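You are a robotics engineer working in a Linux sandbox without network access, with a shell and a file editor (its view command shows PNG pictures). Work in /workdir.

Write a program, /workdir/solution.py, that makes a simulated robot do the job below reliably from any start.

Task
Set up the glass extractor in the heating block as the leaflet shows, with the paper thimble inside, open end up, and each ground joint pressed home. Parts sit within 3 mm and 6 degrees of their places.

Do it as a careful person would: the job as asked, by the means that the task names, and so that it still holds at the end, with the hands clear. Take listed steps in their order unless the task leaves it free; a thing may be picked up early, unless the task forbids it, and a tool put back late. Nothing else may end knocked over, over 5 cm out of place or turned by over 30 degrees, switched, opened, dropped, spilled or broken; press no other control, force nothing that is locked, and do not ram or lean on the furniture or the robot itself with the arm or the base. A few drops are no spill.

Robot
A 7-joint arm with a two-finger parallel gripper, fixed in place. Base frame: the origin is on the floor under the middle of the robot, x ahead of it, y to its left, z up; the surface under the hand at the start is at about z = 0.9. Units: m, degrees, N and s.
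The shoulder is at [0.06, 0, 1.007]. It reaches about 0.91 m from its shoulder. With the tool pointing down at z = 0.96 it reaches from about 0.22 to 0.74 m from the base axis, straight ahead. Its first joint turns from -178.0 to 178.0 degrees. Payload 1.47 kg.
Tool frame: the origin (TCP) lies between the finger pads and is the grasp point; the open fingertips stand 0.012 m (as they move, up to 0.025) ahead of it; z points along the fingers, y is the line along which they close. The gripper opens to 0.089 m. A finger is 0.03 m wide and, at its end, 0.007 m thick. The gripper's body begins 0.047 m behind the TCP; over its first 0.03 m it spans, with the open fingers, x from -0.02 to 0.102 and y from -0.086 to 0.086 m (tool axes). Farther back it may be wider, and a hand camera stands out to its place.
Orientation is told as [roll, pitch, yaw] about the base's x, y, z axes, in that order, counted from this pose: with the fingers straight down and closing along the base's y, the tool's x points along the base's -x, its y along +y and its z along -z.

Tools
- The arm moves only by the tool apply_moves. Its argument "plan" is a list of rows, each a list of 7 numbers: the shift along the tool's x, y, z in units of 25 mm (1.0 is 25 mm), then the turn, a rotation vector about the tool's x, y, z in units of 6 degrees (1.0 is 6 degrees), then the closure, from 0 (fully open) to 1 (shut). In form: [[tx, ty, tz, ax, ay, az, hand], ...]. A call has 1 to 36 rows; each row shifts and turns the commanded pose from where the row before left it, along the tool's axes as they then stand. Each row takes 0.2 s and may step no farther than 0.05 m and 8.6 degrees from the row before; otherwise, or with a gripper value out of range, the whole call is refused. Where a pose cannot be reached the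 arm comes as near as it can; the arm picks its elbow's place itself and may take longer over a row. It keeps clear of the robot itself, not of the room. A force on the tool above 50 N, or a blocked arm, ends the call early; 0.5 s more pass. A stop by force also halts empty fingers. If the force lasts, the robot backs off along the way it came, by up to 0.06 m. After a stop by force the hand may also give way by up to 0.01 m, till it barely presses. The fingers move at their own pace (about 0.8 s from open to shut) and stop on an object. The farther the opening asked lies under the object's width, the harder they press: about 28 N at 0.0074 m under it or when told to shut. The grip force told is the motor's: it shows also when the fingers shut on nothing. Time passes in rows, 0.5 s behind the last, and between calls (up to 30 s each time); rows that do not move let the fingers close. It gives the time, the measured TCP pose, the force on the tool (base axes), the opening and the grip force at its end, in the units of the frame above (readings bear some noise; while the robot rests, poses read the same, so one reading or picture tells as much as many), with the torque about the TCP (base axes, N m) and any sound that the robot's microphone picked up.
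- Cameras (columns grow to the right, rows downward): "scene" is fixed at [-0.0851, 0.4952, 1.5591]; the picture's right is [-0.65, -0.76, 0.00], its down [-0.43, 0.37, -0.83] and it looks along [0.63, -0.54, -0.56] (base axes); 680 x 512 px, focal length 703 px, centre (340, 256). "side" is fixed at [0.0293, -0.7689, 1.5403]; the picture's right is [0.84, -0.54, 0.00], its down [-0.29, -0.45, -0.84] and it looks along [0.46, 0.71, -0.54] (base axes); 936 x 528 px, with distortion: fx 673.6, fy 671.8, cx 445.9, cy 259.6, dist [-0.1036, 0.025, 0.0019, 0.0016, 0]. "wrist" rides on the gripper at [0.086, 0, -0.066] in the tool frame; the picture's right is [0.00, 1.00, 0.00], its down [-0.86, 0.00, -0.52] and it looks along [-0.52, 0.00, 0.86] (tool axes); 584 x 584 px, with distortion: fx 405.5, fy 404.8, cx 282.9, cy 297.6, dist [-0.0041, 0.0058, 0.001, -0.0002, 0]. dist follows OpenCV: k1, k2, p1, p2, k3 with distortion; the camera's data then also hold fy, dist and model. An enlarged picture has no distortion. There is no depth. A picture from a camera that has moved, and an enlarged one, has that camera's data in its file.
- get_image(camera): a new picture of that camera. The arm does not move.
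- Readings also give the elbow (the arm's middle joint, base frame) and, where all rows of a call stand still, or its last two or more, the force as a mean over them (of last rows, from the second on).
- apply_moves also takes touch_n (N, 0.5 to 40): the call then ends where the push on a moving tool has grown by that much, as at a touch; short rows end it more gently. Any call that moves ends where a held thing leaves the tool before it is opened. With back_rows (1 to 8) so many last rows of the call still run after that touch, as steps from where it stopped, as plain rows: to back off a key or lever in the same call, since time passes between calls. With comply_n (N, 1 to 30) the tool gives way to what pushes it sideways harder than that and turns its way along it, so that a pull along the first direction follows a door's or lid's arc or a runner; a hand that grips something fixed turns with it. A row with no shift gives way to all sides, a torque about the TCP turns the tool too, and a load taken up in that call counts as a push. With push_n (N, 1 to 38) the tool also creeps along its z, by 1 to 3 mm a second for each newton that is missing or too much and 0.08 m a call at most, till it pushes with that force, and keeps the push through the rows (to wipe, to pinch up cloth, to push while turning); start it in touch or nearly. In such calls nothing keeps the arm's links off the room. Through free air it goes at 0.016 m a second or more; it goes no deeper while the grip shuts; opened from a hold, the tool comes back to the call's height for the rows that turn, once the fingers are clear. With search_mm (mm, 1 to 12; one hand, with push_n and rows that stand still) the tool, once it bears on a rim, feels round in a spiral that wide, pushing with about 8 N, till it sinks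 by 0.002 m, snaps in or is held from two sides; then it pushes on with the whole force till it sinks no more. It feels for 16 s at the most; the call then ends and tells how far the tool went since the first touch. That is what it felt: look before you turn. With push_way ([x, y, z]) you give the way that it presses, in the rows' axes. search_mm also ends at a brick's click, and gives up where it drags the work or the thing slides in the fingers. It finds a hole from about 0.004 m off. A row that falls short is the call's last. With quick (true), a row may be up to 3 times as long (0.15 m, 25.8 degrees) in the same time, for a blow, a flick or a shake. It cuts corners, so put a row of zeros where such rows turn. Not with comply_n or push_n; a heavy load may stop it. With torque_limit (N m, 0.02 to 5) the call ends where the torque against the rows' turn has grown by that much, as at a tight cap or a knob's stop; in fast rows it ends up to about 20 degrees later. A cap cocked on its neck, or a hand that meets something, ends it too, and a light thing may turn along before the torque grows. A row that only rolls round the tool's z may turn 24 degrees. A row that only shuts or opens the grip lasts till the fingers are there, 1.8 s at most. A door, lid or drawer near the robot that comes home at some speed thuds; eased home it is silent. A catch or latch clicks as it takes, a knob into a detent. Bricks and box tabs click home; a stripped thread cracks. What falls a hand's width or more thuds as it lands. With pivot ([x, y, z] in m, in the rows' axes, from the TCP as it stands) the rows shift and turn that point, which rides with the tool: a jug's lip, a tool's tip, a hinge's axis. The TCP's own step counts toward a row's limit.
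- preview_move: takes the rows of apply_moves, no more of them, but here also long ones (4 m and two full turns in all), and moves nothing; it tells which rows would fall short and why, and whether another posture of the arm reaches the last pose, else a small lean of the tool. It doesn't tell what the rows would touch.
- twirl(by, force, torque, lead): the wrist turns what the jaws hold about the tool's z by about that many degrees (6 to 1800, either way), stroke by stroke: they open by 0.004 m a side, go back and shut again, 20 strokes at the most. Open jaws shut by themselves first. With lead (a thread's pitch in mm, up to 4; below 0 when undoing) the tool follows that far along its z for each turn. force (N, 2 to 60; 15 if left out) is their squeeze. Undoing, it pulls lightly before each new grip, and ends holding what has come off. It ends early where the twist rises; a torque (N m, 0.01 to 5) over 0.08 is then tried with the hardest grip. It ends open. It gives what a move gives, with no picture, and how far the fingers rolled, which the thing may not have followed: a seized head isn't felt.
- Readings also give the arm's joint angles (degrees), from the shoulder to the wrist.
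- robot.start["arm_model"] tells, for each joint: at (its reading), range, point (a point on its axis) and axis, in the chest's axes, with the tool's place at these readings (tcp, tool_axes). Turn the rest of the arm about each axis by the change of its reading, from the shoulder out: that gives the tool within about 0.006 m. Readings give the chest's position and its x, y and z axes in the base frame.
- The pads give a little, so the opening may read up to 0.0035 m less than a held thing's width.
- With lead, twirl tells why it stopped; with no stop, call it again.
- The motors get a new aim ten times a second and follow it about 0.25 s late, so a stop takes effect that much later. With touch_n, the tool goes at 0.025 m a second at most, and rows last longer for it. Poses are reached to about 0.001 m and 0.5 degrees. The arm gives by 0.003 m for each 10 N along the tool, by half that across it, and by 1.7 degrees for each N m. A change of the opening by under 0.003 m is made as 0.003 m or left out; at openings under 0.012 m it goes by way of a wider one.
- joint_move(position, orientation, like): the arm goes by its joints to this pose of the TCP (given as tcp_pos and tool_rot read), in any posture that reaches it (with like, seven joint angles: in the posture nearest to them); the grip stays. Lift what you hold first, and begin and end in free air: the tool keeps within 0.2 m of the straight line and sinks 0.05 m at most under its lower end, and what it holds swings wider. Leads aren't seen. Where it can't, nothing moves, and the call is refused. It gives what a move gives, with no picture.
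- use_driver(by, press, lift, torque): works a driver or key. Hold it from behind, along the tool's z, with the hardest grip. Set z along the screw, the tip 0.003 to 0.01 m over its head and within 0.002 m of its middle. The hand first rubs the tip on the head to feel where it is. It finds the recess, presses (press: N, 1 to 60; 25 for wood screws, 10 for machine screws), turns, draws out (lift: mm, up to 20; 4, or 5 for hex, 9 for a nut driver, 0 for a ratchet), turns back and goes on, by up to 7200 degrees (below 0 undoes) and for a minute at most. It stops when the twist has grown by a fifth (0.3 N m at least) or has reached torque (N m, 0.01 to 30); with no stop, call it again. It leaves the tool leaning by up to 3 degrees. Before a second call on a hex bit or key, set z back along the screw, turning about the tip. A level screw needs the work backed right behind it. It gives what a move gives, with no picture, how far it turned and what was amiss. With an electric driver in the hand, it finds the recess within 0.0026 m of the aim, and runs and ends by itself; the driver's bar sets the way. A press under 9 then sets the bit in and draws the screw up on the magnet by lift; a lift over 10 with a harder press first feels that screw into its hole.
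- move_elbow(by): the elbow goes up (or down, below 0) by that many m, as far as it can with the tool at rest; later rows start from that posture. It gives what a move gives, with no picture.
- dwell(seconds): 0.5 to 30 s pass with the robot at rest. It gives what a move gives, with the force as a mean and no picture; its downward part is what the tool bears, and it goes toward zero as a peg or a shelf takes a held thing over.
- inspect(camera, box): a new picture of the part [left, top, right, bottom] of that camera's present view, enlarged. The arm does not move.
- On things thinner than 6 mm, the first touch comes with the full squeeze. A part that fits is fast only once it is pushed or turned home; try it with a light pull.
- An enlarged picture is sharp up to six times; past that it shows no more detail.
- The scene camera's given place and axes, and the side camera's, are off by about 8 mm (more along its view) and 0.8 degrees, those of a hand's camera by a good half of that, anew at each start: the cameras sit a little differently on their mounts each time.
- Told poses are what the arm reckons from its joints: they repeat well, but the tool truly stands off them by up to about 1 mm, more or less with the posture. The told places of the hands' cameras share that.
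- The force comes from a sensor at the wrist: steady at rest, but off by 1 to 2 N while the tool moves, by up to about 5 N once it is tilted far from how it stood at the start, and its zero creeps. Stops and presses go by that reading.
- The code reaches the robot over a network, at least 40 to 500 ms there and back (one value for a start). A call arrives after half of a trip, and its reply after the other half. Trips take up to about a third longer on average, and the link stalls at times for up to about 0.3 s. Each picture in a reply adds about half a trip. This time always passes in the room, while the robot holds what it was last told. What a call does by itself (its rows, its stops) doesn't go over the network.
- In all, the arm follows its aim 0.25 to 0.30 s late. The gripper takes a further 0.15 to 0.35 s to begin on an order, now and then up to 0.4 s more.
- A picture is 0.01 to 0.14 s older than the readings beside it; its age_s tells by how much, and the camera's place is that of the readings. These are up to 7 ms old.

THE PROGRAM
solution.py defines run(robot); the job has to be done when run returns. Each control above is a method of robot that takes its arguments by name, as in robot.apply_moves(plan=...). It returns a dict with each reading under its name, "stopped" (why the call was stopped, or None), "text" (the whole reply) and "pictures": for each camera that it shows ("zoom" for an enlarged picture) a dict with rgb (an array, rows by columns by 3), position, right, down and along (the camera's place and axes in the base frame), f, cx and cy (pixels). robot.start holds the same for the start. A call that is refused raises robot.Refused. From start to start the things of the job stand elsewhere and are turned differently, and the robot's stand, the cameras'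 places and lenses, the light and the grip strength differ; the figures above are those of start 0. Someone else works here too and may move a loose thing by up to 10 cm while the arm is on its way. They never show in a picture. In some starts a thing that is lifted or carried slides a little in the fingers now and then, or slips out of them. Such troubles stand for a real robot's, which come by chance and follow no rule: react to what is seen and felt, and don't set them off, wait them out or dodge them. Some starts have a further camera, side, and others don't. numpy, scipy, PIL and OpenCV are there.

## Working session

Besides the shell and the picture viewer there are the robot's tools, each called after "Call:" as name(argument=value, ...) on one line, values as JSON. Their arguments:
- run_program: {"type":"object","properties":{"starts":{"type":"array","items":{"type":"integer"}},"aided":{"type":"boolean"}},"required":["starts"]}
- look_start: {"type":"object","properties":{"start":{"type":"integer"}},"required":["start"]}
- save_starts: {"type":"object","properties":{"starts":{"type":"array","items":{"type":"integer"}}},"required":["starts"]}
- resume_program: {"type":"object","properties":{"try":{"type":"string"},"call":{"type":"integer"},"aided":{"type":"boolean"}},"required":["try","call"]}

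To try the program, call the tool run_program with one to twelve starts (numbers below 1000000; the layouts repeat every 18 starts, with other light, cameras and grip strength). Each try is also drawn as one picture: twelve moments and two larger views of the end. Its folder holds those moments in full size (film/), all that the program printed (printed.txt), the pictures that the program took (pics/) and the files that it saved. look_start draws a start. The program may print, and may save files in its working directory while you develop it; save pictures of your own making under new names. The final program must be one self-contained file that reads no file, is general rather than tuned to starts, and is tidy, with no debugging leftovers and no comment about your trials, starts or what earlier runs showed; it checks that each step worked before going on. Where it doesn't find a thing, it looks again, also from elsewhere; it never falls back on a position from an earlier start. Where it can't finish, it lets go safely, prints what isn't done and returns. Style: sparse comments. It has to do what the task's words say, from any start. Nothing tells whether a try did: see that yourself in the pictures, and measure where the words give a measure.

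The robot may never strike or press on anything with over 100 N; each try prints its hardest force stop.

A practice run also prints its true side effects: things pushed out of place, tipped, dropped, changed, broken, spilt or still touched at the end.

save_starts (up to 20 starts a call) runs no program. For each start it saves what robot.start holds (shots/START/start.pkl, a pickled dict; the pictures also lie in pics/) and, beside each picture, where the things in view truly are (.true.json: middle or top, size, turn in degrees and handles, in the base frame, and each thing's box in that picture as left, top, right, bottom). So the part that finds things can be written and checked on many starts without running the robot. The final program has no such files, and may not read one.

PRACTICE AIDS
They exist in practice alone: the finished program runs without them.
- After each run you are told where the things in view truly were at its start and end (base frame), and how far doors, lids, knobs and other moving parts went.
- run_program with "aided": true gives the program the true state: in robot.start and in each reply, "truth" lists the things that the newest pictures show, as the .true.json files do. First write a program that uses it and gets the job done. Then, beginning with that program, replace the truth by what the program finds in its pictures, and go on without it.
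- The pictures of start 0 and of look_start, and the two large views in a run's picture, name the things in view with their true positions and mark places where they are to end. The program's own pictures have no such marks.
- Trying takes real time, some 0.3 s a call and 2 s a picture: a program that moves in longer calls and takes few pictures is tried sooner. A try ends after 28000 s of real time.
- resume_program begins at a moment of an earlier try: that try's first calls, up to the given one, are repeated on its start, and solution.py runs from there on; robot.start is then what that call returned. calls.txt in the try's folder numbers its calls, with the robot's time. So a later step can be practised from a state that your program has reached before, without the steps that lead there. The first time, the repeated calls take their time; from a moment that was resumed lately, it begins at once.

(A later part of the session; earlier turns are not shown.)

```bash
cd /workdir && cat src/e_robot.py src/b_parts.py
```

```text
STRIDES = np.array([0.9, 0.6, 0.9, 0.7, 1.1, 0.9, 2.2])


class Worker:
    """Moves the arm among the known things and takes pictures."""

    def __init__(self, robot):
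        self.robot, self.reading = robot, robot.start
        self.arm = Arm(robot.start)
        self.bench = Bench(self.arm, 0.9, {})
        self.wrist, self.fixed = Camera(robot, 'wrist'), []
        self.mount = np.linalg.inv(self.tool) @ self.wrist.lens.told
        self.opening, self.held, self.in_hand, self.held_width = OPEN, None, None, 0.0
        self.snaps, self.ends = 0, []

    @property
    def tool(self):
        return tool_pose(self.reading)

    @property
    def posture(self):
        return np.radians(self.reading['joint angles'])

    def load(self):
        return loaded(self.held, self.in_hand, self.held_width) if self.held else empty(self.opening)

    def call(self, control, **arguments):
        self.reading = getattr(self.robot, control)(**arguments)
        heard = self.reading['text'].partition('heard:')[2].partition('\n')[0]
        self.snaps = max(self.snaps + heard.count('snap') - heard.count('pop'), 0)
        narrower = self.reading['grip_width'] < self.held_width - 0.003
        if self.held and (narrower or 'left the tool' in self.reading['text']):
            part, self.held = self.held, None
            self.call('dwell', seconds=1.5)
            if self.reading['grip_width'] > 0.008 and self.reading['grip_force'] > 4:
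                self.held, self.held_width = part, self.reading['grip_width']
                raise Trouble(f'the {part.name} slid in the fingers')
            last = self.tool @ self.in_hand
            self.bench.ghosts += [(part, T) for T in self.ends if np.linalg.norm((T - last)[:2, 3]) < 0.06]
            raise Trouble(f'the {part.name} slipped out of the fingers')
        return self.reading

    def rows(self, plan, **options):
        closure = 1 - self.opening / OPEN
        return self.call('apply_moves', plan=[[*map(float, row), float(closure)] for row in plan], **options)

    def set_opening(self, opening):
        if opening != self.opening:
            self.opening = opening
            self.rows(np.zeros((3, 6)))
        return self.reading['grip_width']

    def slide(self, goal, step=0.02, **options):
        """Moves the tool in a straight line and tells whether it got there."""
        start = self.tool
        shift, turn = local(start, goal[:3, 3]), turn_between(start, goal)
        count = int(min(max(np.linalg.norm(shift) / step, np.linalg.norm(turn) / 0.1), 35)) + 1
        shifts = Rotation.from_rotvec(np.outer(np.arange(count), turn / count)).inv().apply(shift / count)
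        self.rows(np.c_[shifts / 0.025, np.tile(np.degrees(turn) / 6 / count, (count, 1))], **options)
        return np.linalg.norm(self.tool[:3, 3] - goal[:3, 3]) < 0.0025

    def travel(self, goal, posture):
        """Goes to a tool pose round everything that is known, and tells whether it got there."""
        for stride in (1, 0.35):
            path = self.bench.route(self.posture, posture, self.load(), self.in_hand[:3, 2] if self.held else None)
            if path is None:
                return False
            path = subdivided(path, stride * STRIDES)[1:]
            with suppress(self.robot.Refused):
                if all(self.swing(T, q) for q, T in zip(path, [*self.arm.tool_at(path)[:-1], goal])):
                    return True
        return False

    def swing(self, goal, posture):
        self.call('joint_move', position=goal[:3, 3].tolist(), orientation=tool_angles(goal),
                  like=np.degrees(posture).tolist())
        if self.reading['stopped']:
            raise Trouble('the arm was stopped on its way')
        return np.abs(self.posture - posture).max() < 0.5

    def fingers(self):
        outline = FINGER_OUTLINE + [0, self.reading['grip_width'] / 2, tips_ahead(self.reading['grip_width'])]
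        return [placed(self.tool, outline * [1, side, 1]) for side in (1, -1)]

    def picture_of(self, centre, span):
        self.wrist.lens.told = self.tool @ self.mount
        return self.wrist.picture_of(centre, span, self.fingers())

    def picture_from(self, camera, centre, span):
        """A picture by a fixed camera, without what the arm hides in it."""
        _, centres, rods = self.arm.bulk(self.posture[None])
        spheres = hand(self.reading['grip_width'])
        spheres = spheres[spheres[:, 3] > 0.012]
        spheres = np.vstack([np.c_[placed(self.tool, spheres[:, :3]), spheres[:, 3]],
                             np.c_[centres[0], np.full(len(centres[0]), 0.055)],
                             *(np.c_[np.linspace(a[0], b[0], 8), np.full(8, 0.07)] for a, b, _ in rods[:2])])
        eye = camera.lens.told
        spheres = spheres[local(eye, spheres[:, :3])[:, 2] < local(eye, centre)[2] + 0.02]
        ring = heading(circle(10)) @ eye[:3, :3].T
        return camera.picture_of(centre, span, self.fingers() + [s[:3] + s[3] * ring for s in spheres])

    def tiles(self):
        size = self.wrist.lens.size
        return [self.wrist.picture(size * at, size / 4, self.fingers()) for at in product((0.25, 0.75), repeat=2)]

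    def go_to_see(self, cameras, costs):
        """Takes the hand camera to the handiest of these poses and gives its index, or None."""
        goals = cameras @ np.linalg.inv(self.mount)
        free = np.flatnonzero(np.isfinite(costs))
        free = free[(self.bench.room(goals[free], self.load()) > 0.02) & (goals[free, 2, 3] > self.bench.level + 0.11)]
        q, index = self.arm.postures(goals[free])
        index = free[index]
        if len(q):
            costs = costs[index] + self.arm.strain(q) + 0.25 * np.abs(q - self.posture) @ [1, 1, 1, 1, 0.8, 0.8, 0.4]
            costs[self.bench.arm_room(q) < 0.005] = np.inf
            for k in np.argsort(costs)[:8]:
                if np.isfinite(costs[k]) and self.travel(goals[index[k]], q[k]):
                    return index[k]
        return None

    def close_ups(self, shape, T, dips, margin=0.025):
        """Pictures of a thing from several sides, looking down by about so many degrees."""
        centre, span = middle(shape, T), shape.span + margin
        way, down, roll, distance = grid(circle(12), np.radians([25, 40, 52, 64, 76, 88]), circle(4),
                                         0.11 + span * np.array([1.1, 1.6, 2.3]))
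        sight = heading(way) * np.cos(down)[:, None] - np.outer(np.sin(down), UP)
        right = Rotation.from_rotvec(sight * roll[:, None]).apply(heading(way + np.pi / 2))
        cameras = frame(centre - sight * distance[:, None], sight, right)
        marks = placed(T, shape.middle * [[0.4], [1], [2]])
        rays = marks[:, None] - sight[:, None, None] * np.linspace(0.01, 0.2, 14)[:, None]
        others = [s for s in self.bench.poses if s is shape or self.bench.poses[s][2, 3] < T[2, 3] - 0.005 and s.glass]
        hidden = (self.bench.gaps(rays, others).min(2) < 0.004).sum(1)
        costs = 1.5 * hidden + 4 * distance
        views = []
        for dip in dips:
            k = self.go_to_see(cameras, costs + np.abs(np.degrees(down) - dip) / (20 if dip < 90 else 4))
            if k is None:
                break
            views.append(self.picture_of(centre, span))
            apart = np.degrees(np.arccos(np.clip(sight @ sight[k], -1, 1)))
            costs = np.where(apart < 20, np.inf, costs + np.maximum(55 - apart, 0) ** 2 / 400)
        return views

    def park(self):
        """Lifts the hand well clear of everything."""
        way, out, high = grid(azimuth(self.tool[:3, 3]) + np.radians([0, -20, 20]), [0.36, 0.42], [0.36, 0.42])
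        places = heading(way) * out[:, None] + np.outer(self.bench.level + high, UP)
        self.go_to_see(frame(places, -UP, -heading(way)) @ self.mount, -20 * high)

    def overview(self, sweep=0):
        """Pictures from straight above, in an arc round the place that the scene camera looks at."""
        shoulder = self.arm.points[0] * [1, 1, 0]
        ahead = azimuth(View(self.robot.start['pictures']['scene']).aim_at(self.bench.level) - shoulder)
        ways = ahead + np.radians([-52, -26, 0, 26, 52] if sweep % 2 else [-36, -12, 12, 36])
        out, high, roll = grid(np.array([0.53, 0.5, 0.46, 0.4]), [0.43, 0.47, 0.51], np.radians([-90, -75, -105]))
        costs = 20 * (high + np.abs(out - (0.53, 0.46, 0.4)[sweep])) + np.abs(roll + np.pi / 2)
        views = []
        for way in ways if self.posture[0] < ahead else ways[::-1]:
            places = shoulder + np.outer(out, heading(way)) + np.outer(self.bench.level + high, UP)
            self.go_to_see(frame(places, -UP, heading(way + roll)), costs)
            views += self.tiles()
        return views

class Shape:
    """What is seen of a thing: sharp edges, round walls with an outline, and coloured spots. Given in mm."""

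    def __init__(self, name, middle, glass=False):
        self.name, self.glass = name, glass
        self.middle = np.array([[0, 0, middle * MM]])
        self.edges = np.zeros((0, 13))
        self.walls = np.zeros((0, 11))
        self.spots, self.rods = [], []

    @property
    def span(self):
        return np.linalg.norm(self.skin - self.middle, axis=1).max()

    @property
    def usual_weight(self):
        walls = np.where(self.walls[:, 9] == 0, 1, 0.6) @ np.maximum(self.walls[:, 10], 0)
        return self.edges[:, 12].sum() * (0.8 if self.glass else 1) + walls

    def colourless(self):
        shape = copy.copy(self)
        shape.spots = []
        return shape

    def edge(self, points, tangents, face_a, face_b, weight):
        rows = np.hstack(np.broadcast_arrays(points * MM, tangents, face_a, face_b))
        self.edges = np.vstack([self.edges, np.c_[rows, np.full(len(rows), weight)]])

    def line(self, a, b, face_a, face_b, step=12, weight=1.0):
        a, b = np.array(a, float), np.array(b, float)
        count = max(2, round(np.linalg.norm(b - a) / step))
        self.edge(a + np.outer((np.arange(count) + 0.5) / count, b - a), unit(b - a), face_a, face_b, weight)

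    def arc(self, radius, height, face_a, face_b, weight=1.0, angles=None, x=0):
        angles = circle(round(8 + radius * 0.7)) if angles is None else angles
        out = heading(angles)
        self.edge(out * radius + [x, 0, height], np.cross(UP, out), out * face_a[0] + UP * face_a[1],
                  out * face_b[0] + UP * face_b[1], weight)

    def wall(self, a, b, radius_a, radius_b, weight=1.0, hidden_within=0, step=6):
        a, b = np.array(a, float), np.array(b, float)
        length = np.linalg.norm(b - a)
        count, slope = max(1, round(length / step)), (radius_b - radius_a) / length
        for t, side in zip(*grid((np.arange(count) + 0.5) / count, [-1, 1])):
            centre, radius = a + t * (b - a), radius_a + t * (radius_b - radius_a)
            row = [*centre * MM, *unit(b - a), radius * MM, slope, side, hidden_within * MM, weight]
            self.walls = np.vstack([self.walls, row])

    def lathe(self, profile):
        """Profile of (radius, height, weight of the edge there), from the foot up."""
        corners = np.array([(0, profile[0][1], 0), *profile, (0, profile[-1][1], 0)], float)
        steps = np.diff(corners[:, :2], axis=0)
        faces = unit(np.c_[steps[:, 1], -steps[:, 0]])
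        for i, (radius, height, weight) in enumerate(profile):
            if weight:
                self.arc(radius, height, faces[i], faces[i + 1], weight)
            if steps[i + 1, 1] > 2.5:
                self.wall((0, 0, height), (0, 0, corners[i + 2, 1]), radius, corners[i + 2, 0])

    def spot(self, colour, points, weight, either=1):
        """Of each group of so many points, one has to show the colour."""
        self.spots.append((colour, np.array(points, float) * MM, weight, either))

    def outline(self, eye, every=1):
        """Points, tangents and weights as seen from each eye, all in the thing's own frame."""
        eye = eye[:, None].astype(np.float32)
        edges, walls = self.edges[::every].astype(np.float32), self.walls[::every].astype(np.float32)
        sight = eye - edges[:, :3]
        facing = np.maximum(*(np.einsum('nmk,mk->nm', sight, face) for face in (edges[:, 6:9], edges[:, 9:12]))) > 0
        edge_weight = edges[:, 12] * np.where(facing, np.float32(1), np.float32(0.4 * self.glass))

        centre, axis, (radius, slope, side, hidden, weight) = walls[:, :3], walls[:, 3:6], walls[:, 6:].T
        sight = eye - centre
        along = np.einsum('nmk,mk->nm', sight, axis)
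        across = sight - along[..., None] * axis
        reach = np.sqrt(np.einsum('nmk,nmk->nm', across, across)) + 1e-9
        cos = (radius + slope * along) / reach
        sin = side * np.sqrt(np.maximum(1 - cos ** 2, 0))
        out = (cos / reach)[..., None] * across + (sin / reach)[..., None] * np.cross(axis, across)
        points = centre + radius[:, None] * out
        wall_weight = weight * (np.abs(cos) < 0.95) * np.minimum(2.5 * reach / np.hypot(reach, along), 1) ** 2
        if hidden.any():
            ray = eye - points
            last = (np.clip(eye[..., 2], 0, 2 * self.middle[0, 2]) - points[..., 2]) / (ray[..., 2] + 1e-9)
            nearest = np.clip(-(points * ray)[..., :2].sum(-1) / ((ray[..., :2] ** 2).sum(-1) + 1e-9), 0, last)
            wall_weight *= np.linalg.norm((points + nearest[..., None] * ray)[..., :2], axis=-1) >= hidden
        shape = (len(eye), len(edges), 3)
        return (np.concatenate([np.broadcast_to(edges[:, :3], shape), points], 1),
                np.concatenate([np.broadcast_to(edges[:, 3:6], shape), axis + slope[:, None] * out], 1),
                np.concatenate([edge_weight, wall_weight], 1))


class Part(Shape):
    """A round part whose z runs from its foot to its top, with rods (a, b, radius) standing out from it."""

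    def __init__(self, name, profile, glass=False, rods=()):
        super().__init__(name, profile[-1][1] / 2, glass)
        self.lathe(profile)
        self.radii, self.heights = np.array(profile, float)[:, :2].T * MM
        self.length, self.radius = self.heights[-1], self.radii.max()
        self.rods = [(np.array(a) * MM, np.array(b) * MM, radius * MM) for a, b, radius in rods]
        heights = np.linspace(0, self.length, 13)
        self.spine = np.c_[np.outer(heights, UP), np.interp(heights, self.heights, self.radii)][1:-1]
        skin = [heading(circle(10)) * np.interp(h, self.heights, self.radii) + UP * h for h in heights]
        self.skin = np.vstack(skin + [np.linspace(a, b, 4) + radius * way for a, b, radius in self.rods
                                      for way in np.vstack([np.eye(3), -np.eye(3)])])
        # What tells the part's turn about its axis while it lies, and while it stands.
        self.arms = self.pointer = self.branches(rods, [(0, 1.0)])
        self.fallen = self

    def topple(self):
        """Sets how the part looks on its side: any line passes for a rim then, but only walls end where it does."""
        self.fallen = copy.copy(self)
        self.fallen.edges, self.fallen.spots = self.edges * np.r_[np.ones(12), 0.3], list(self.spots)
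        for start in (-28, self.length / MM + 4):
            self.fallen.wall((0, 0, start), (0, 0, start + 24), self.radius / MM, self.radius / MM, -0.6)
        return self.fallen

    def branches(self, rods, layers):
        """The outlines of rods alone; each layer lies so far outside them and has a weight."""
        shape = Shape(self.name, self.length / 2 / MM)
        shape.skin = self.skin
        for (a, b, radius), (beyond, weight) in product(rods, layers):
            shape.wall(a, b, radius + beyond, radius + beyond, weight, self.radius / MM + 1, step=3)
        return shape

    def rod_distance(self, points):
        return np.min([np.ones(points.shape[:-1])] + [rod_gap(points, a, b) - radius for a, b, radius in self.rods], 0)

    def distance(self, points):
        height = points[..., 2]
        side = np.hypot(points[..., 0], points[..., 1]) - np.interp(height, self.heights, self.radii)
        return np.minimum(corner_distance(side, np.maximum(-height, height - self.length)), self.rod_distance(points))


class Holder(Shape):
    HALF = np.array([120, 40, 18]) * MM

    def __init__(self):
        super().__init__('holder', 18)
        corners = [(-120, -40), (120, -40), (120, 40), (-120, 40)]
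        for a, b in zip(corners, corners[1:] + corners[:1]):
            out = np.cross(unit([b[0] - a[0], b[1] - a[1], 0]), UP)
            self.line((*a, 36), (*b, 36), UP, out)
        self.arc(12.7, 36, (0, 1), (0, 1), x=-85)
        self.arc(16, 36, (0, 1), (0, 1))
        self.spot('wood', [(x, y, 36) for x, y in zip(*grid([-108, -45, 45, 108], [-28, 28]))], 0.5)
        self.spot('dark', [(x + side, 0, 36) for x in (-85, 0) for side in (-6, 6)], 0.4)
        self.skin = np.array([(*c, z) for c in corners for z in (0, 36)]) * MM

    def distance(self, points):
        return corner_distance(*np.moveaxis(np.abs(points - self.middle[0]) - self.HALF, -1, 0))


class Leaflet(Shape):
    """A card that leans back towards its +y, with two rows of four panels."""
    FOOT, SLOPE, FACE = np.array([0, -96, 6.5]), np.array([0, 0.5, 0.866]), np.array([0, -0.866, 0.5])

    def __init__(self):
        super().__init__('leaflet', 60)
        for x, high in [(-210, 140), (210, 140)] + [(x, 200) for x in np.linspace(-201, 201, 5)]:
            self.line(self.at(x, 7), self.at(x, high), self.FACE, self.FACE, step=20)
        for up in (0, 7, 137):
            self.line(self.at(-205, up), self.at(205, up), self.FACE, self.FACE, step=20)
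        for a, b in zip(circle(10), circle(10) + 0.3):
            self.line(*(self.at(151 + 45 * np.cos(t), 63 + 45 * np.sin(t)) for t in (a, b)), self.FACE, self.FACE)
        self.spot('blue', [self.at(-50, 70), self.at(-14, 126)], 0.25)
        blank = grid([-190, -115, -85, -15, 15, 88, 110, 195], [18, 100])
        self.spot('white', [self.at(x, up) for x, up in zip(*blank)], 0.5)
        self.skin = np.array([self.at(x, up) for x, up in zip(*grid([-214, 214], [-8, 300]))]) * MM

    def at(self, x, up):
        return self.FOOT + up * self.SLOPE + [x, 0, 0]

    def distance(self, points):
        x, y, z = np.moveaxis(points, -1, 0)
        return corner_distance(np.abs(x) - 0.21, (points - self.FOOT * MM) @ self.FACE, z - 0.268, -0.096 - y) - 0.002


HOLDER, LEAFLET = Holder(), Leaflet()

BLOCK = Part('heating block', [(60, 0, 0), (60, 44, 0), (58, 46, 1), (31, 46, 1)])
BLOCK.spot('white', heading(circle(8)) * 45 + UP * 46, 0.3)

FLASK = Part('flask', [(25.5, 0, 0), (26.8, 1.5, 0.6), (28, 3, 0), (28, 38, 0.3), (23.7, 52, 0), (13.7, 63, 0),
                       (14.5, 83, 0), (15.5, 85, 1.5)], glass=True)
FLASK.arc(13, 85, (0, 1), (-1, 0), 1.2)
FLASK.arc(12.4, 60.5, (0, 1), (-1, 0), 0.6)
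FLASK.topple().spot('glints', [(0, 0, s) for s in np.linspace(5, 82, 7)], 0.2)

THIMBLE = Part('thimble', [(11.5, 0, 0), (13.5, 4, 0), (13.5, 60, 1)])
THIMBLE.arc(11.3, 60, (0, 1), (0, 1))
THIMBLE.topple().spot('glints', [(0, 0, s) for s in np.linspace(12, 42, 5)], -0.3)
THIMBLE.fallen.arc(11.5, 0, (0, -1), (0.9, -0.4), 0.4)
THIMBLE.fallen.wall((0, 0, 0), (0, 0, 3), 11.5, 13, step=1)
THIMBLE.fallen.wall((0, 0, 57), (0, 0, 60), 13.5, 13.5, step=1)
THIMBLE.arc(11.3, 49.3, (-1, 0), (-1, 0), 0.5)
THIMBLE.spot('green', [(0, 0, 55)], 0.25)

SIDE_ARM = [((19, 0, 27.5), (29.4, 0, 37.5), 4), ((29.4, 0, 37.5), (29.4, 0, 84), 4), ((29.4, 0, 84), (19, 0, 92), 4)]
SIPHON = [((-23, -2.7, 31), (-23, -2.7, 82), 2), ((-23, 2.7, 40), (-23, 2.7, 82), 2)]
BODY = Part('extractor body', [(8.8, 0, 0.6), (10.7, 2.5, 0), (11.7, 22, 0), (15, 22, 0), (16.4, 23.5, 0.6),
                               (18.5, 27, 0), (19.2, 118, 0), (20.4, 120, 1)], glass=True, rods=SIDE_ARM + SIPHON)
# Glass shows many edges within its outline, so the lack of one just outside it counts too.
BODY.pointer = BODY.branches(SIDE_ARM, [(0, 1.0), (1.8, -0.6)])
BODY.arms.spot('teal', [(0, 0, s) for s in np.linspace(20, 100, 9)], -0.4)
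BODY.arc(16.8, 120, (0, 1), (-1, 0), 0.8)
BODY.arc(16, 31.8, (0, 1), (1, 0), 0.4)
BODY.spot('glints', [(0, 0, s) for s in np.linspace(6, 114, 10)], 0.3)
for a, b in ((-30, 12), (128, 164)):
    BODY.wall((0, 0, a), (0, 0, b), 19, 19, -1.0)

NOZZLES = [((0, a, s), (0, b, s), r) for s in (35.5, 81) for a, b, r in ((19, 31, 6), (31, 44, 3.5))]
CONDENSER = Part('condenser', [(11.8, 0, 0.6), (13.8, 2.5, 0), (14.7, 22, 0), (18.9, 22, 0.4), (18.9, 92.5, 0.7),
                               (9.2, 101.7, 0.5), (10, 117.5, 0), (10.8, 119, 1)], glass=True, rods=NOZZLES)
CONDENSER.arc(8.8, 119, (0, 1), (-1, 0), 0.7)
CONDENSER.spot('teal', [(0, 0, s) for s in np.linspace(33, 83, 8)], 0.4)
CONDENSER.spot('red', [25 * out + s * UP for s in (35.5, 81) for out in heading(circle(10))], 0.3, either=10)
CONDENSER.arms.spot('red', [(0, 25, 35.5), (0, 25, 81)], 0.4)

TUBE = Part('drying tube', [(4.8, 0, 0.4), (6, 1.5, 0), (7.2, 15, 0), (10.6, 15.3, 0), (12.8, 17.7, 0.3),
                            (12.8, 42, 0.5), (12.8, 44.3, 0.8), (12.8, 53, 1), (11, 55, 1.3)])
TUBE.spot('blue', [13 * out + s * UP for s in (33, 43) for out in heading(circle(8))], 0.25, either=16)
TUBE.topple().spot('blue', [(0, 0, s) for s in (22, 30, 38)], 0.2)
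TUBE.spot('white', [(0, 0, 55)], 0.1)

PARTS = [FLASK, BODY, THIMBLE, CONDENSER, TUBE]
# What each part goes onto, how high its foot then is on that, and how deep it dips in.
SEATS = {FLASK: (BLOCK, 0.014, 0.032), BODY: (FLASK, 0.063, 0.022), THIMBLE: (BODY, 0.034, 0.046),
         CONDENSER: (BODY, 0.098, 0.022), TUBE: (CONDENSER, 0.104, 0.015)}
JOINTS = {BODY: 1, CONDENSER: 2, TUBE: 3}
HOLES = {BODY: (-0.085, 0, 0.014), CONDENSER: (0, 0, 0.014), TUBE: (0.08, 0, 0.021)}
# Where the fingers may take a part: the height that they stay beyond, towards which end, the width there,
# and how poorly that holds it while it is level.
GRIPS = {FLASK: [(0.066, 1, 0.031, 0), (0.02, 1, 0.056, 0), (0.006, 1, 0.056, 0), (0.04, -1, 0.056, 0)],
         BODY: [(0.097, 1, 0.0408, 0), (0.105, 1, 0.0408, 1), (0.021, -1, 0.0234, 1), (0.014, -1, 0.0228, 2)],
         THIMBLE: [(0.048, 1, 0.027, 0), (0.043, 1, 0.027, 0), (0.02, 1, 0.027, 0), (0.025, -1, 0.027, 0)],
         CONDENSER: [(0.103, 1, 0.0216, 3), (0.0433, 1, 0.0378, 0), (0.021, -1, 0.0294, 1), (0.014, -1, 0.0288, 2)],
         TUBE: [(0.028, 1, 0.026, 0), (0.03, -1, 0.026, 1)]}
```

```bash
cd /workdir && cat src/d_arm.py src/g_plan.py; cat src/x_dev.py src/x_ontop.py dev.sh final.sh build.sh
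```

```text
class Arm:
    """The arm's joints; postures and poses come in batches."""

    def __init__(self, start):
        model = start['arm_model']
        chest = np.array(start['chest axes'])
        self.points = np.array(model['point']) @ chest + start['chest position']
        self.axes = unit(np.array(model['axis']) @ chest)
        to_zero = self.links(-np.radians([model['at']]))
        self.points, self.axes = (a[0] for a in self.joints(to_zero))
        self.tool = to_zero[0, 6] @ tool_pose(start)
        self.low, self.high = np.radians(model['range']).T + [[0.1], [-0.1]]
        # A straight elbow or wrist is singular, and near that a joint move may end in quite another posture.
        self.low[[1, 3, 5]] = np.radians([-60, 44, 22])

    def links(self, q):
        cross = np.cross(np.eye(3), self.axes[:, None])
        turn = np.eye(3) + np.sin(q)[..., None, None] * cross + (1 - np.cos(q))[..., None, None] * (cross @ cross)
        links = np.tile(np.eye(4), (len(q), 7, 1, 1))
        links[..., :3, :3] = turn
        links[..., :3, 3] = self.points - np.einsum('njab,jb->nja', turn, self.points)
        for j in range(1, 7):
            links[:, j] = links[:, j - 1] @ links[:, j]
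        return links

    def joints(self, links):
        points, axes = (np.einsum('njab,jb->nja', links[..., :3, :3], each) for each in (self.points, self.axes))
        return points + links[..., :3, 3], axes

    def tool_at(self, q):
        return self.links(q)[:, 6] @ self.tool

    def solve(self, goals, q, steps=25):
        """The postures next to q that give these tool poses, and whether they do."""
        q, miss = np.clip(q, self.low, self.high), np.ones(len(q))
        busy = np.arange(len(q))
        for _ in range(steps):
            links = self.links(q[busy])
            (points, axes), now = self.joints(links), links[:, 6] @ self.tool
            turn = np.einsum('nab,nb->na', now[:, :3, :3], turn_between(now, goals[busy]))
            error = np.c_[goals[busy, :3, 3] - now[:, :3, 3], 0.3 * turn]
            miss[busy] = np.linalg.norm(error, axis=1)
            jacobian = np.concatenate([np.cross(axes, now[:, None, :3, 3] - points), 0.3 * axes], 2)
            ease = np.tile([1, 1, 0.6, 1, 1, 1, 1], (len(busy), 1))
            for _ in range(2):
                eased = jacobian * ease[..., None]
                damped = eased.transpose(0, 2, 1) @ eased + 3e-4 * np.eye(6)
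                step = ease * (eased @ np.linalg.solve(damped, error[..., None]))[..., 0]
                ease = ease * np.where(step > 0, q[busy] < self.high, q[busy] > self.low)
            step *= 0.4 / np.maximum(np.abs(step).max(1, keepdims=True), 0.4)
            q[busy] = np.clip(q[busy] + step, self.low, self.high)
            busy = busy[miss[busy] > 0.0005]
            if not len(busy):
                break
        return q, miss < 0.001

    def postures(self, goals):
        """Postures for these tool poses, each with the index of its pose."""
        wrist = goals[:, :3, 3] - 0.25 * goals[:, :3, 2] - self.points[0]
        index = np.flatnonzero(np.linalg.norm(wrist, axis=1) < 0.73)
        if not len(index):
            return np.zeros((0, 7)), index
        wrist = wrist[index]
        bend = np.arccos(np.clip(np.linalg.norm(wrist, axis=1) / 0.66, 0, 0.95))
        q = np.zeros((len(index), 7))
        q[:, 0], q[:, 1], q[:, 3] = azimuth(wrist), np.arccos(unit(wrist)[:, 2]) - bend - 0.2, 0.4 + 2 * bend
        basis = frame(0.0, self.axes[4], np.cross(self.axes[5], self.axes[4]))[:3, :3]
        rest = self.links(q)[:, 3, :3, :3].transpose(0, 2, 1) @ goals[index, :3, :3] @ self.tool[:3, :3].T
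        q[:, 4:] = Rotation.from_matrix(basis.T @ rest @ basis).as_euler('ZYZ')
        q, found = self.solve(goals[index], q)
        return q[found], index[found]

    def strain(self, q):
        """Grows as a posture gets awkward."""
        room = np.minimum(q - self.low, self.high - q)
        return 0.4 * np.abs(q[:, 2]) + 0.15 * q[:, 4] ** 2 + 2.5 * np.maximum(0.3 - room, 0).sum(1)

    def bulk(self, q):
        """Tool poses, spheres round the forearm and the wrist, and the rods that the hand has to keep clear of."""
        links = self.links(q)
        points, axes = self.joints(links)
        shoulder, elbow, wrist = points[:, 0], points[:, 3], points[:, 4]
        centres = ([wrist - back * axes[:, 4] for back in np.linspace(0.06, 0.34, 6)]
                   + [elbow, points[:, 6], wrist + 0.04 * axes[:, 5], wrist - 0.04 * axes[:, 5]])
        rods = [(shoulder - 0.3 * UP, shoulder, 0.1), (shoulder, elbow, 0.08), (centres[5], wrist, 0.05)]
        return links[:, 6] @ self.tool, np.stack(centres, 1), rods


def tips_ahead(opening):
    return np.sqrt(0.055 ** 2 - (opening / 2 - 0.009) ** 2) - 0.030


FINGER = np.array([(x, y, 0, 0) for x, y in zip(*grid(np.linspace(-15, 15, 5), [0, 7]))]
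                  + [(x, 0, -back, 0) for x, back in zip(*grid([-15, 15], [7, 14, 21, 28, 36, 45]))]
                  + [(x, r, -back, r)
                     for back, r, count in ((5, 5, 4), (13, 7, 3), (23, 8.5, 3), (35, 10, 2), (52, 15, 1))
                     for x in np.linspace(r - 15, 15 - r, count)]) * MM
FINGER_OUTLINE = np.array([(x, y, z) for x in (-15, 16)
                           for y, z in ((-0.3, 0.5), (7, 0.5), (13, -12), (25, -55), (0, -55))]) * MM
PALM = np.array([(0, -25, -88, 24), (0, 0, -88, 24), (0, 25, -88, 24), (0, 0, -122, 46), (0, 0, -160, 52),
                 (0, 0, -205, 56), (-45, 0, -130, 36), (92, 0, -77, 28), (72, 0, -102, 18), (55, 0, -122, 18)]) * MM


def hand(opening):
    """Spheres (x, y, z, radius) that fill the hand, in the tool frame: one finger, the other, then the rest."""
    half = opening / 2
    finger = np.vstack([FINGER + [0, half, tips_ahead(opening), 0], (0, half + 0.024, -0.06, 0.02),
                        (0, half / 2 + 0.032, -0.085, 0.022), (0, half / 2 + 0.016, -0.05, 0.008)])
    return np.vstack([finger, finger * [1, -1, 1, 1], PALM])


def empty(opening):
    """The hand with the gap between its fingertips filled, so that it straddles nothing."""
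    return np.vstack([hand(opening), [(0, y * opening, tips_ahead(opening) - 0.015, 0.015) for y in (-0.25, 0, 0.25)]])


def loaded(part, in_hand, width):
    return np.vstack([hand(width), np.c_[placed(in_hand, part.skin), np.zeros(len(part.skin))]])


class Bench:
    """Where the things are thought to be, and (as ghosts) where a lost one may be as well."""
    REACH = 0.86

    def __init__(self, arm, level, poses):
        self.arm, self.level, self.poses, self.ghosts = arm, level, poses, []

    def gaps(self, points, without=()):
        """Distances to the nearest thing, exact up to some centimetres."""
        height = points[..., 2] - self.level
        gap = np.minimum(height, np.maximum(self.REACH - np.hypot(points[..., 0], points[..., 1]), height - 0.45))
        for shape, T in [*self.poses.items(), *self.ghosts]:
            if shape not in without:
                near = ((points - middle(shape, T)) ** 2).sum(-1) < (shape.span + 0.08) ** 2
                gap[near] = np.minimum(gap[near], shape.distance(local(T, points[near])))
        return gap

    def room(self, poses, spheres, without=()):
        return (self.gaps(placed(poses, spheres[..., :3]), without) - spheres[..., 3]).min(-1)

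    def arm_room(self, q):
        tool, centres, rods = self.arm.bulk(q)
        spheres = hand(OPEN)
        spheres = spheres[(spheres[:, 3] > 0.006) & (spheres[:, 2] > -0.14)]
        own = [(rod_gap(placed(tool, spheres[:, :3]), a[:, None], b[:, None]) - spheres[:, 3]).min(1) - radius
               for a, b, radius in rods]
        return np.min([self.gaps(centres).min(1) - 0.065, *own], 0)

    def route(self, start, goal, load, carried=None):
        """Postures to pass so that the load's spheres touch nothing, and a carried axis leans no more than it must."""
        ends = np.array([start, goal])
        rise = np.r_[np.linspace(0, 0.25, 11), RANDOM.uniform(0, 0.3, 69)]
        spread = 0.002 * np.maximum(np.arange(80) - 10, 0)
        shift = (RANDOM.normal(size=(80, 2, 3)) * spread[:, None, None]).clip(-0.25, 0.25)
        tools = self.arm.tool_at(ends)
        height = tools[:, 2, 3]
        shift[..., 2] = np.maximum(shift[..., 2] + height.min() + rise[:, None] * 1.5 - height, 0)
        vias = self.arm.solve(shifted(tools, shift).reshape(-1, 4, 4), np.tile(ends, (80, 1)), 12)[0].reshape(80, 2, 7)
        vias[0] = ends
        for via in vias:
            corners = np.vstack([start, via, goal])
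            corners = corners[np.r_[True, np.abs(np.diff(corners, axis=0)).max(1) > 0.02]]
            corners = np.vstack([corners[:max(len(corners) - 1, 1)], goal])
            path = subdivided(corners, 0.03)
            tools = self.arm.tool_at(path)
            room = np.minimum(self.room(tools, load), self.arm_room(path) + 0.015)
            gone = np.linalg.norm(tools[:, None, :3, 3] - tools[[0, -1], :3, 3], axis=2)
            need = np.minimum((room[[0, -1]] - 0.002 + 0.15 * gone).min(1), 0.018)
            lean = np.zeros(2) if carried is None else np.arccos(np.clip(tools[:, 2, :3] @ carried, -1, 1))
            if (room >= need).all() and lean.max() < lean[[0, -1]].max() * 1.3 + 0.3:
                return corners
        return None


def subdivided(corners, step):
    legs = [np.linspace(a, b, int(np.abs((b - a) / step).max()) + 2)[1:] for a, b in zip(corners, corners[1:])]
    return np.vstack([corners[0], *legs])

def contact(part, in_hand, width):
    """How much (mm) of the part's axis lies between the pads, for each of its poses in the tool frame."""
    axis = placed(in_hand, np.outer(np.arange(0, part.length, MM), UP))
    behind_tips = tips_ahead(np.reshape(width, (-1, 1))) - axis[..., 2]
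    return ((np.abs(axis[..., 0]) < 0.014) & (np.abs(behind_tips - 0.018) < 0.017)).sum(1)


def side_grips(part, T):
    """Tool poses in the part's frame, with the part's width there and how poor each hold is."""
    ways = circle(24) if upright(T) else np.radians(np.add(*grid([0, 180], [-30, -22, -15, -8, 0, 8, 15, 22, 30])))
    way, tilt, depth, zone = grid(azimuth(np.cross(UP, T[2, :3] + 1e-9)) + ways, np.radians(np.arange(-120, 121, 15)),
                                  [0.015] if upright(T) else [0.014, 0.01, 0.006], range(len(GRIPS[part])))
    edge, end, width, poor = np.array(GRIPS[part])[zone].T
    sin, cos = np.abs(np.sin(tilt)), np.abs(np.cos(tilt))
    beyond = depth - 0.015 * cos
    inward = heading(way + np.pi / 2) * np.where(tilt < 0, -1, 1)[:, None]
    z = inward * sin[:, None] - np.outer(end * np.cos(tilt), UP)
    tips = np.outer(edge + end * 0.015 * sin, UP) + inward * beyond[:, None]
    poses = frame(tips - z * tips_ahead(width)[:, None], z, np.cross(heading(way), z))
    hold = contact(part, np.linalg.inv(poses), width)
    costs = 12 / np.clip(hold, 1, 20) + 0.3 * sin * upright(T) + 100 * (0.015 - depth) + 2 * (np.abs(tilt) > 1.6)
    costs += poor * (not upright(T)) + 0.5 * zone * upright(T)
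    pad = np.c_[(*grid(np.linspace(-0.015, 0.015, 5), [0], np.linspace(-0.03, 0, 6)),)]
    pads = placed(poses, pad + np.c_[0 * width, width / 2, tips_ahead(width)][:, None])
    axis = placed(np.linalg.inv(poses), np.outer(np.linspace(0, part.length, 40), UP))
    in_palm = ((np.abs(axis[..., 0]) < 0.04) & (axis[..., 2] < -0.035)).any(1)
    keep = (hold > 4) & (part.distance(pads).min(1) > -0.0008) & ~in_palm & ((T @ poses)[:, 2, 2] < 0.05)
    return poses[keep], width[keep], costs[keep]


def end_grips(part, T):
    """Grips from end to end, for a short part that lies close along something."""
    tilt, aside, depth, way = grid(np.radians(np.arange(-45, 46, 15)), [-0.008, 0, 0.008], [0.007, 0.003], [-1, 1])
    z = heading(azimuth(-T[2, :3]) + tilt)
    x = np.cross(np.outer(way, UP), z)
    poses = frame(part.middle + x * aside[:, None] + z * (depth - tips_ahead(part.length))[:, None], z, x)
    return poses, np.full(len(poses), part.length), 3 + 100 * (np.abs(aside) - depth)


# Poses to put a part in, with their costs, how deep it dips in there, and from how high it is let down.
Places = namedtuple('Places', 'goals costs depth rise')
Move = namedtuple('Move', 'part grip width opening goal depth rise over_part over_goal final cost')


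class Planner(Finder):
    """Chooses grips and postures."""

    def __init__(self, robot):
        super().__init__(robot)
        self.origin, self.vacated = None, []

    def handling(self, tools, widths, play, rise, part):
        """For tool poses that are reached from above: the cost of each, and the posture up there."""
        keys = np.c_[tools.reshape(-1, 16), widths].round(4) + 0.0
        _, first, same = np.unique(keys, axis=0, return_index=True, return_inverse=True)
        tools, widths = tools[first], widths[first]
        room = np.full(len(tools), -1.0)
        for width in np.unique(widths):
            chosen = (widths == width) & (tools[:, 2, 2] < 0.05)
            spheres = np.vstack([hand(width), hand(width + 2 * play)])
            room[chosen] = np.min([self.bench.room(shifted(tools[chosen], UP * up), spheres, [part])
                                   for up in (0, 0.02, rise)], 0)
        free = np.flatnonzero(room > 0.0015)
        low, index = self.arm.postures(tools[free])
        index = free[index]
        costs, postures = np.full(len(tools), np.inf), np.zeros((len(tools), 7))
        if len(index):
            high, found = self.arm.solve(shifted(tools[index], UP * rise), low)
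            cost = np.maximum(self.arm.strain(low), self.arm.strain(high)) + 0.004 / np.minimum(room[index], 0.015)
            cramped = np.minimum(self.bench.arm_room(low), self.bench.arm_room(high)) < 0.003
            cost[~found | cramped | (np.abs(high - low).max(1) > 0.6)] = np.inf
            order = np.argsort(-cost)
            costs[index[order]], postures[index[order]] = cost[order], high[order]
        return costs[same.ravel()], postures[same.ravel()]

    def plan(self, part, places, final=False, grips=side_grips):
        """The best move that takes the part to one of these places, or None."""
        T, (goals, goal_costs, depth, rise) = self.bench.poses[part], places
        holds, widths, costs = grips(part, T)
        spheres = np.array([hand(width) for width in widths])
        sweep = np.vstack([np.outer([0, 0.02, 0.04], pose[2, :3]) for pose in (T, goals[0])])
        own = (part.rod_distance(placed(holds, spheres[..., :3]) + sweep[:, None, None]) - spheres[..., 3]).min((0, 2))
        options = []
        for play, extra in ((0.008, 0), (0.003, 1.5)):
            taking, over_part = self.handling(T @ holds, widths, play, 0.05, part)
            usable = np.isfinite(taking) & (own > 0.001) & ~(upright(goals[0]) & (holds[:, 2, 3] < 0.025))
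            best = np.argsort(np.where(usable, costs + taking, np.inf))[:min(usable.sum(), 300)]
            hold, goal = grid(best, np.arange(len(goals)))
            if len(hold):
                leaving, over_goal = self.handling(goals[goal] @ holds[hold], widths[hold], play, rise, part)
                swing = np.abs(over_goal - over_part[hold]).sum(1)
                total = extra + costs[hold] + taking[hold] + goal_costs[goal] + leaving + 0.15 * swing
                options += [Move(part, holds[h], widths[h], widths[h] + 2 * play, goals[goal[k]], depth, rise,
                                 over_part[h], over_goal[k], final, total[k])
                            for k in np.argsort(total)[:10] for h in [hold[k]] if np.isfinite(total[k])]
        others = Bench(self.arm, self.bench.level, dict(self.bench.poses))
        del others.poses[part]
        for move in sorted(options, key=lambda move: move.cost):
            in_hand = np.linalg.inv(move.grip)
            load = loaded(part, in_hand, move.width)
            if others.route(move.over_part, move.over_goal, load, in_hand[:3, 2]) is not None:
                return move
        return None

    def free_spots(self, part, count):
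        """Spots on the table between the things, with the most room round them, and how cramped each is."""
        corners = [middle(shape, T) for shape, T in self.bench.poses.items()] + [self.origin[:3, 3]] + self.vacated
        spots = RANDOM.dirichlet(np.full(len(corners), 0.3), 1000) @ np.array(corners)
        spots[:, 2] = self.bench.level
        ring = spots[:, None] + heading(circle(12)) * np.array([0.001, 0.035, 0.07])[:, None, None, None] + UP * 0.03
        room = self.bench.gaps(ring, [part]).min(2)
        costs = [300, 200, 100] @ (0.03 - room) + 10 * np.abs(np.linalg.norm(spots[:, :2], axis=1) - 0.5)
        spots, costs = best_apart(BLOCK, frame(spots), -costs, count, 0.05)
        return spots[:, :3, 3], -costs

    def seats(self, part):
        """The part's place on the stack; the thimble is let go above it, as deep in the body as the fingers allow."""
        seat, (_, height, depth) = self.seat(part), SEATS[part]
        goals = seat[None] if part.rods else rolled(frame(seat[:3, 3], UP, self.bench.poses[part][:3, 0])[None], 24)
        if part is THIMBLE:
            heights = [BODY.length + 0.002 - grip[0] - height for grip in GRIPS[part][:2]]
            goals = np.vstack([shifted(goals, UP * above) for above in heights])
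        costs = 150 * (goals[:, 2, 3] - goals[:, 2, 3].min())
        return Places(goals, costs, 0.02 if part is THIMBLE else depth, depth + 0.018)

    def stands(self, part, keenness=0.3):
        """Upright places in the holder or on the table, best turned as on the stack when seen from the robot."""
        spots, costs = (self.hole(part)[None, :3, 3], np.zeros(1)) if part in HOLES else self.free_spots(part, 3)
        block = self.bench.poses[BLOCK]
        spot, turn = grid(np.arange(len(spots)), wrap(circle(24)))
        alike = azimuth(block[:3, 0]) + azimuth(spots[spot]) - azimuth(block[:3, 3])
        goals = frame(spots[spot], UP, heading(alike + turn))
        return Places(goals, costs[spot] + np.abs(turn) * bool(part.rods) * keenness, 0.022 * (part in HOLES), 0.045)

    def beds(self, part, across):
        """Free places to lie, best where the part can be stood up from; across is its way that stays level."""
        spots, costs = self.free_spots(part, 7)
        spot, turn = grid(np.arange(len(spots)), circle(12))
        axis = heading(turn)
        goals = frame(0.0, axis, np.cross(UP, axis)) @ frame(0.0, UP, across * [1, -1, 0] + 1e-9)
        goals[:, :3, 3] = spots[spot] - axis * part.length / 2
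        goals[:, 2, 3] += self.bench.level - placed(goals, part.skin)[..., 2].min(1)
        holds, widths, poor = side_grips(part, goals[0])
        slanting = np.flatnonzero((np.abs(holds[:, 2, 2] + 0.7) < 0.1) & (holds[:, 2, 3] > 0.025))
        goal, hold = grid(np.arange(len(goals)), slanting[np.argsort(poor[slanting])[:40]])
        taking = self.handling(goals[goal] @ holds[hold], widths[hold], 0.008, 0.05, part)[0] + poor[hold]
        onward = np.full(len(goals), 20.0)
        np.minimum.at(onward, goal, taking)
        return Places(goals, costs[spot] + onward, 0.0, 0.05)

    def next_move(self, part):
        """Onto the stack if that can be done, else onto its feet, else into the open."""
        T = self.origin = self.bench.poses[part]
        level = np.cross(UP, T[:3, 2]) @ T[:3, :3]
        return (upright(T) and self.plan(part, self.seats(part), final=True)
                or self.plan(part, self.stands(part, 3 if upright(T) else 0.3))
                or self.plan(part, self.beds(part, level))
                or part in (THIMBLE, TUBE) and self.plan(part, self.beds(part, level), grips=end_grips))
import pickle, traceback
NAMES={'heating block':BLOCK,'extraction flask':FLASK,'paper thimble':THIMBLE,'extractor body':BODY,'coil condenser':CONDENSER,'drying tube':TUBE,'glassware holder':HOLDER,'leaflet':LEAFLET}
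LOG=open('log.txt','w')
def log(*a):
    print(*[np.round(x,1) if isinstance(x,np.ndarray) else '%.2f'%x if isinstance(x,float) else x for x in a],file=LOG,flush=True)
class Spy:
    def __init__(s,r): s.r=r; s.start=r.start; s.Refused=r.Refused; s.truth={}; s.pics=[]; s.notes=[]; s.n=0
    def __getattr__(s,n):
        def f(**k):
            s.n+=1
            try: out=getattr(s.r,n)(**k)
            except s.Refused as e: log('   REFUSED',n,str(e)[:150],s.w.reading['joint angles'],np.round(k.get('like',0)),s.w.reading['tcp_pos'],np.round(k.get('position',0),3).tolist()); raise
            for t in out.get('truth',[]) or []: s.truth[t['name']]=t
            ex=[l[:130] for l in out['text'].split('\n') if l.split(':')[0] not in ('time_s','tcp_pos','tool_rot','ft_force','torque','grip_width','grip_force','joint angles','elbow','chest position','chest axes','mean force') and not l.startswith('joints allow')]
            if n=='apply_moves':
                opts={a:b for a,b in k.items() if a in('touch_n','push_n')}
                still=not np.any(np.array(k['plan'])[:,:6])
                if [e for e in ex if 'as much as' not in e] or (ex and k.get('touch_n',0)>5) or k.get('push_n',0)>5 or (still and not opts and out['grip_force']>2): log('   #%d'%s.n,*['%s=%s'%o for o in opts.items()],'z',out['tcp_pos'][2].__format__('.4f'),'F',out['ft_force'],'M',out['torque'],'w','%.4f'%out['grip_width'],out['grip_force'],*['TOUCH' if 'as much as' in e else e for e in ex])
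            if n=='joint_move':
                d=np.abs(np.array(out['joint angles'])-k['like']).max()
                if d>25 or out['stopped'] or 'heard' in out['text']: log('   #%d jm like off'%s.n,round(d),np.round(k['like']),out['joint angles'],out['stopped'],*ex)
            if n=='inspect':
                p=dict(out['pictures']['zoom']); p['rgb']=cv2.imencode('.jpg',p['rgb'],[1,95])[1]
                s.pics.append((k['camera'],s.w.reading,p,dict(s.truth)))
            return out
        return f
def note(w,tag,shape,T,*more):
    spy=w.robot; t=next((spy.truth[k] for k,v in NAMES.items() if v is shape and k in spy.truth),None); txt=''
    if t and tag not in('move','lower','trouble'):
        c=placed(T,np.array([{BODY:[0.004,0,0.06],CONDENSER:[0,0.0125,0.0595],LEAFLET:[0,0,0.133]}.get(shape,shape.middle[0])]))[0]
        txt='e%s'%np.round((c-t['centre'])*1000,1)
        if shape in(BODY,CONDENSER,BLOCK,HOLDER): txt+=' dyaw %.1f'%np.degrees(wrap(azimuth(T[:3,0])-np.radians(t['yaw'])))
        txt+=' tilt %.1f/%.0f'%(np.degrees(np.arccos(np.clip(T[2,2],-1,1))),t['tilt'])
    if tag=='move':
        m=more[0]; more=['a%d%s s%d w%.0f c%.1f%s'%(round(np.degrees(np.arccos(-m.grip[2,2]))),'^' if m.grip[2,0]>0 else 'v',m.grip[2,3]*1000,m.width*1000,m.cost,'' if m.opening-m.width>0.01 else ' tight'),'to',str(T[:3,3].round(3))]
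    spy.notes.append((tag,shape.name,T,len(spy.pics),w.wrist.error,w.wrist.table_colour,{s.name:p for s,p in w.bench.poses.items()},w.in_hand))
    log('%d t%.0f p%d'%(len(spy.notes)-1,w.reading['time_s'],len(spy.pics)),tag,shape.name.split()[-1],txt,*more)
Worker.note=note
_picture=Camera.picture
def picture(c,at,half,hidden):
    v=_picture(c,at,half,hidden); c.robot.pics[-1]+=((c.error,c.table_colour,hidden,v.doubt),); return v
Camera.picture=picture
_run=run; _init=Job.__init__
def init(w,spy): _init(w,spy); spy.w=w
Job.__init__=init
def run(robot):
    spy=Spy(robot)
    try: _run(spy)
    except Exception as e: log(traceback.format_exc()[-900:]); print('EXC',repr(e))
    finally: import resource; log('peak MB %d cpu %d'%(resource.getrusage(0).ru_maxrss/1024,time.process_time())); pickle.dump((robot.start,spy.pics,spy.notes),open('log.pkl','wb'))
_carry=Job.carry; TODO=[THIMBLE,TUBE]
def carry(job,move):
    part=move.part
    if part not in TODO: return _carry(job,move)
    TODO.remove(part); H=job.bench.poses[HOLDER]; rng=np.random.default_rng(int(abs(H[0,3])*1e5))
    spots=placed(H,np.array([[x,0,0.036+part.radius+0.002] for x in ((-0.04,0.0,0.035) if part is THIMBLE else (-0.045,0.0,0.04))]))
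    axis=heading(rng.uniform(0,6.28,12))
    goals=np.array([frame(s-a*part.length/2,a,x) for s in spots for a in axis for x in (UP,np.cross(UP,a))])
    m=job.plan(part,Places(goals,rng.uniform(0,3,len(goals)),0.0,0.045))
    if not m: print('no test plan'); return _carry(job,move)
    job.grasp(m); job.lift(0.05); job.travel(shifted(m.goal@m.grip,UP*m.rise),m.over_goal); job.slide(m.goal@m.grip,touch_n=4)
    job.held=None; job.set_opening(m.opening); job.call('dwell',seconds=2); job.lift(0.06)
    raise Trouble('test drop of the '+part.name)
Job.carry=carry
cd /workdir; bash build.sh a_geo b_parts c_vision d_arm e_robot f_find g_plan h_job x_dev
cd /workdir; bash build.sh a_geo b_parts c_vision d_arm e_robot f_find g_plan h_job
grep -v -E '^\s*(self|job)\.note\(' solution.py > tmp/final.py; cp tmp/final.py solution.py; python3 -c "import solution"; wc -l solution.py
cd /workdir/src; for f in "$@"; do cat $f.py; echo; done | cat -s | python3 -c "
import sys,re
s=sys.stdin.read()
s=re.sub(r'\n+(class |def )',r'\n\n\n\1',s)
s=re.sub(r'(\n    [^\n]*)\n\n([A-Z_]+(, [A-Z_]+)* = )',r'\1\n\n\n\2',s)
print(s.rstrip())" > ../solution.py
```

```bash
cd /workdir && ls runs | grep 054; d=$(ls -d runs/054_*110*); echo $d; ls $d; cat $d/printed.txt; cat tmp/t96.py; cat tmp/common.py; ls $d/pics | wc -l; grep -c . $d/calls.txt
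```

```text
054_start104
054_start105
054_start106
054_start107
054_start108
054_start109
054_start110
054_start111
054_start112
054_start113
054_start114
054_start115
runs/054_start110
calls.txt
film
film.png
pics
printed.txt
solution.py
Setback: the flask slipped out of the fingers.
Setback: the extractor body slipped out of the fingers.
Setback: the extractor body slipped out of the fingers.
Setback: the extractor body has slid too far in the fingers.
Setback: the extractor body does not go into its place.
Setback: the extractor body does not go into its place.
Setback: the extractor body does not go into its place.
Setback: the extractor body does not go into its place.
Setback: the extractor body does not go into its place.
Setback: the extractor body does not go into its place.
Setback: the extractor body does not go into its place.
Setback: the extractor body does not go into its place.
Not done: the extractor body is not in its place; the thimble is not in its place; the condenser is not in its place; the drying tube is not in its place.
import glob,re,sys,json,numpy as np
from PIL import Image,ImageDraw
run=sys.argv[1]; t0,t1=float(sys.argv[2]),float(sys.argv[3]); step=int(sys.argv[4]) if len(sys.argv)>4 else 1
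calls=[l.split() for l in open(f'runs/{run}/calls.txt')]
ins=[(int(c[0]),float(c[1])) for c in calls if c[-1]=='inspect']
pics=sorted(glob.glob(f'runs/{run}/pics/*_zoom.png'),key=lambda f:int(f.split('/')[-1].split('_')[0]))
print(len(ins),len(pics))
sel=[(c,t,p) for (c,t),p in zip(ins,pics) if t0<=t<=t1][::step]
print(len(sel)); sel=sel[:int(sys.argv[5]) if len(sys.argv)>5 else 48]
n=12 if len(sel)>48 else 8 if len(sel)>24 else 6; s=1600//n
W=Image.new('RGB',(n*s,(len(sel)+n-1)//n*s))
for i,(c,t,p) in enumerate(sel):
    im=Image.open(p).convert('RGB'); im.thumbnail((s,s))
    im=Image.fromarray((255*(np.asarray(im)/255)**0.7).astype(np.uint8))
    ImageDraw.Draw(im).text((2,2),f'{c} {t:.0f}s',fill=(255,0,0)); W.paste(im,(i%n*s,i//n*s))
W.save('tmp/a.png')
import os; os.environ['OPENBLAS_NUM_THREADS']='1'
for f in ['a_geo','b_parts','c_vision','d_arm','e_robot','dbg']+['f_find','g_plan','h_job']: exec(open(f'/workdir/src/{f}.py').read())
exec(open('/workdir/src/x_collect.py').read().split('class Spy')[0])
cv2.setNumThreads(1)
np.set_printoptions(precision=2,suppress=True,linewidth=170)
TC=[None]
def mkview(l,M=np.eye(4),doubt=0.0004):
    if len(l)>4: return View(l[2],M if l[0]=='wrist' else l[4][0],TC[0] if l[0]=='wrist' else l[4][1],l[4][2],l[4][3])
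    T=tool_pose(l[1]); w=l[1]['grip_width']
    return View(l[2],M,TC[0],[placed(T,(FINGER_OUTLINE+[0,w/2,tips_ahead(w)])*[1,side,1]) for side in (1,-1)],doubt)
def load(n):
    st,L=pickle.load(open(f'/workdir/data/{n}.pkl','rb'))
    TC[0]=np.median([View(l[2]).table_colour for l in L[:4]],0)
    return st,L,{NAMES[k]:t for k,t in L[-1][3].items() if k in NAMES}
def pmap(f,xs):
    import multiprocessing as mp
    with mp.Pool(2) as p: return p.map(f,xs,1)
class R: pass
SH={s.name:s for s in NAMES.values()}
def loadrun(d):
    import glob
    d=sorted(glob.glob('/workdir/runs/'+d+'*'))[-1] if not d.startswith('/') and not os.path.exists('/workdir/runs/'+d) else os.path.join('/workdir/runs',d)
    st,L,N=pickle.load(open(d+'/log.pkl','rb'))
    for l in L: l[2]['rgb']=cv2.imdecode(l[2]['rgb'],1)
    TC[0]=N[-1][5]
    r=R(); r.start=st; w=Job(r); w.wrist.table_colour=TC[0]; w.note=lambda *a:None
    return w,L,N
def at(w,N,i):
    tag,name,T,np_,M,tc,P,ih=N[i]; w.bench.poses={SH[k]:v for k,v in P.items()}; w.wrist.error=M; w.in_hand=ih
    if name in('holder','heating block') and tag=='confirm': w.bench.poses[SH[name]]=T
    if BLOCK in w.bench.poses: w.bench.level=w.bench.poses[BLOCK][2,3]
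    return SH[name],T,np_,M
def crop(v,items,c,r,size=480):
    a=v.project(c); h=r*v.scale(c); k=size/2/h
    p=dict(rgb=cv2.warpAffine(v.rgb,np.array([[k,0,size/2-k*a[0]],[0,k,size/2-k*a[1]]]),(size,size),flags=cv2.INTER_CUBIC),position=v.camera[:3,3],along=v.camera[:3,2],right=v.camera[:3,0],f=v.f*k,cx=size/2+k*(v.centre[0]-a[0])+.5,cy=size/2+k*(v.centre[1]-a[1])+.5)
    return draw(View(p),items)
1024
1577
```

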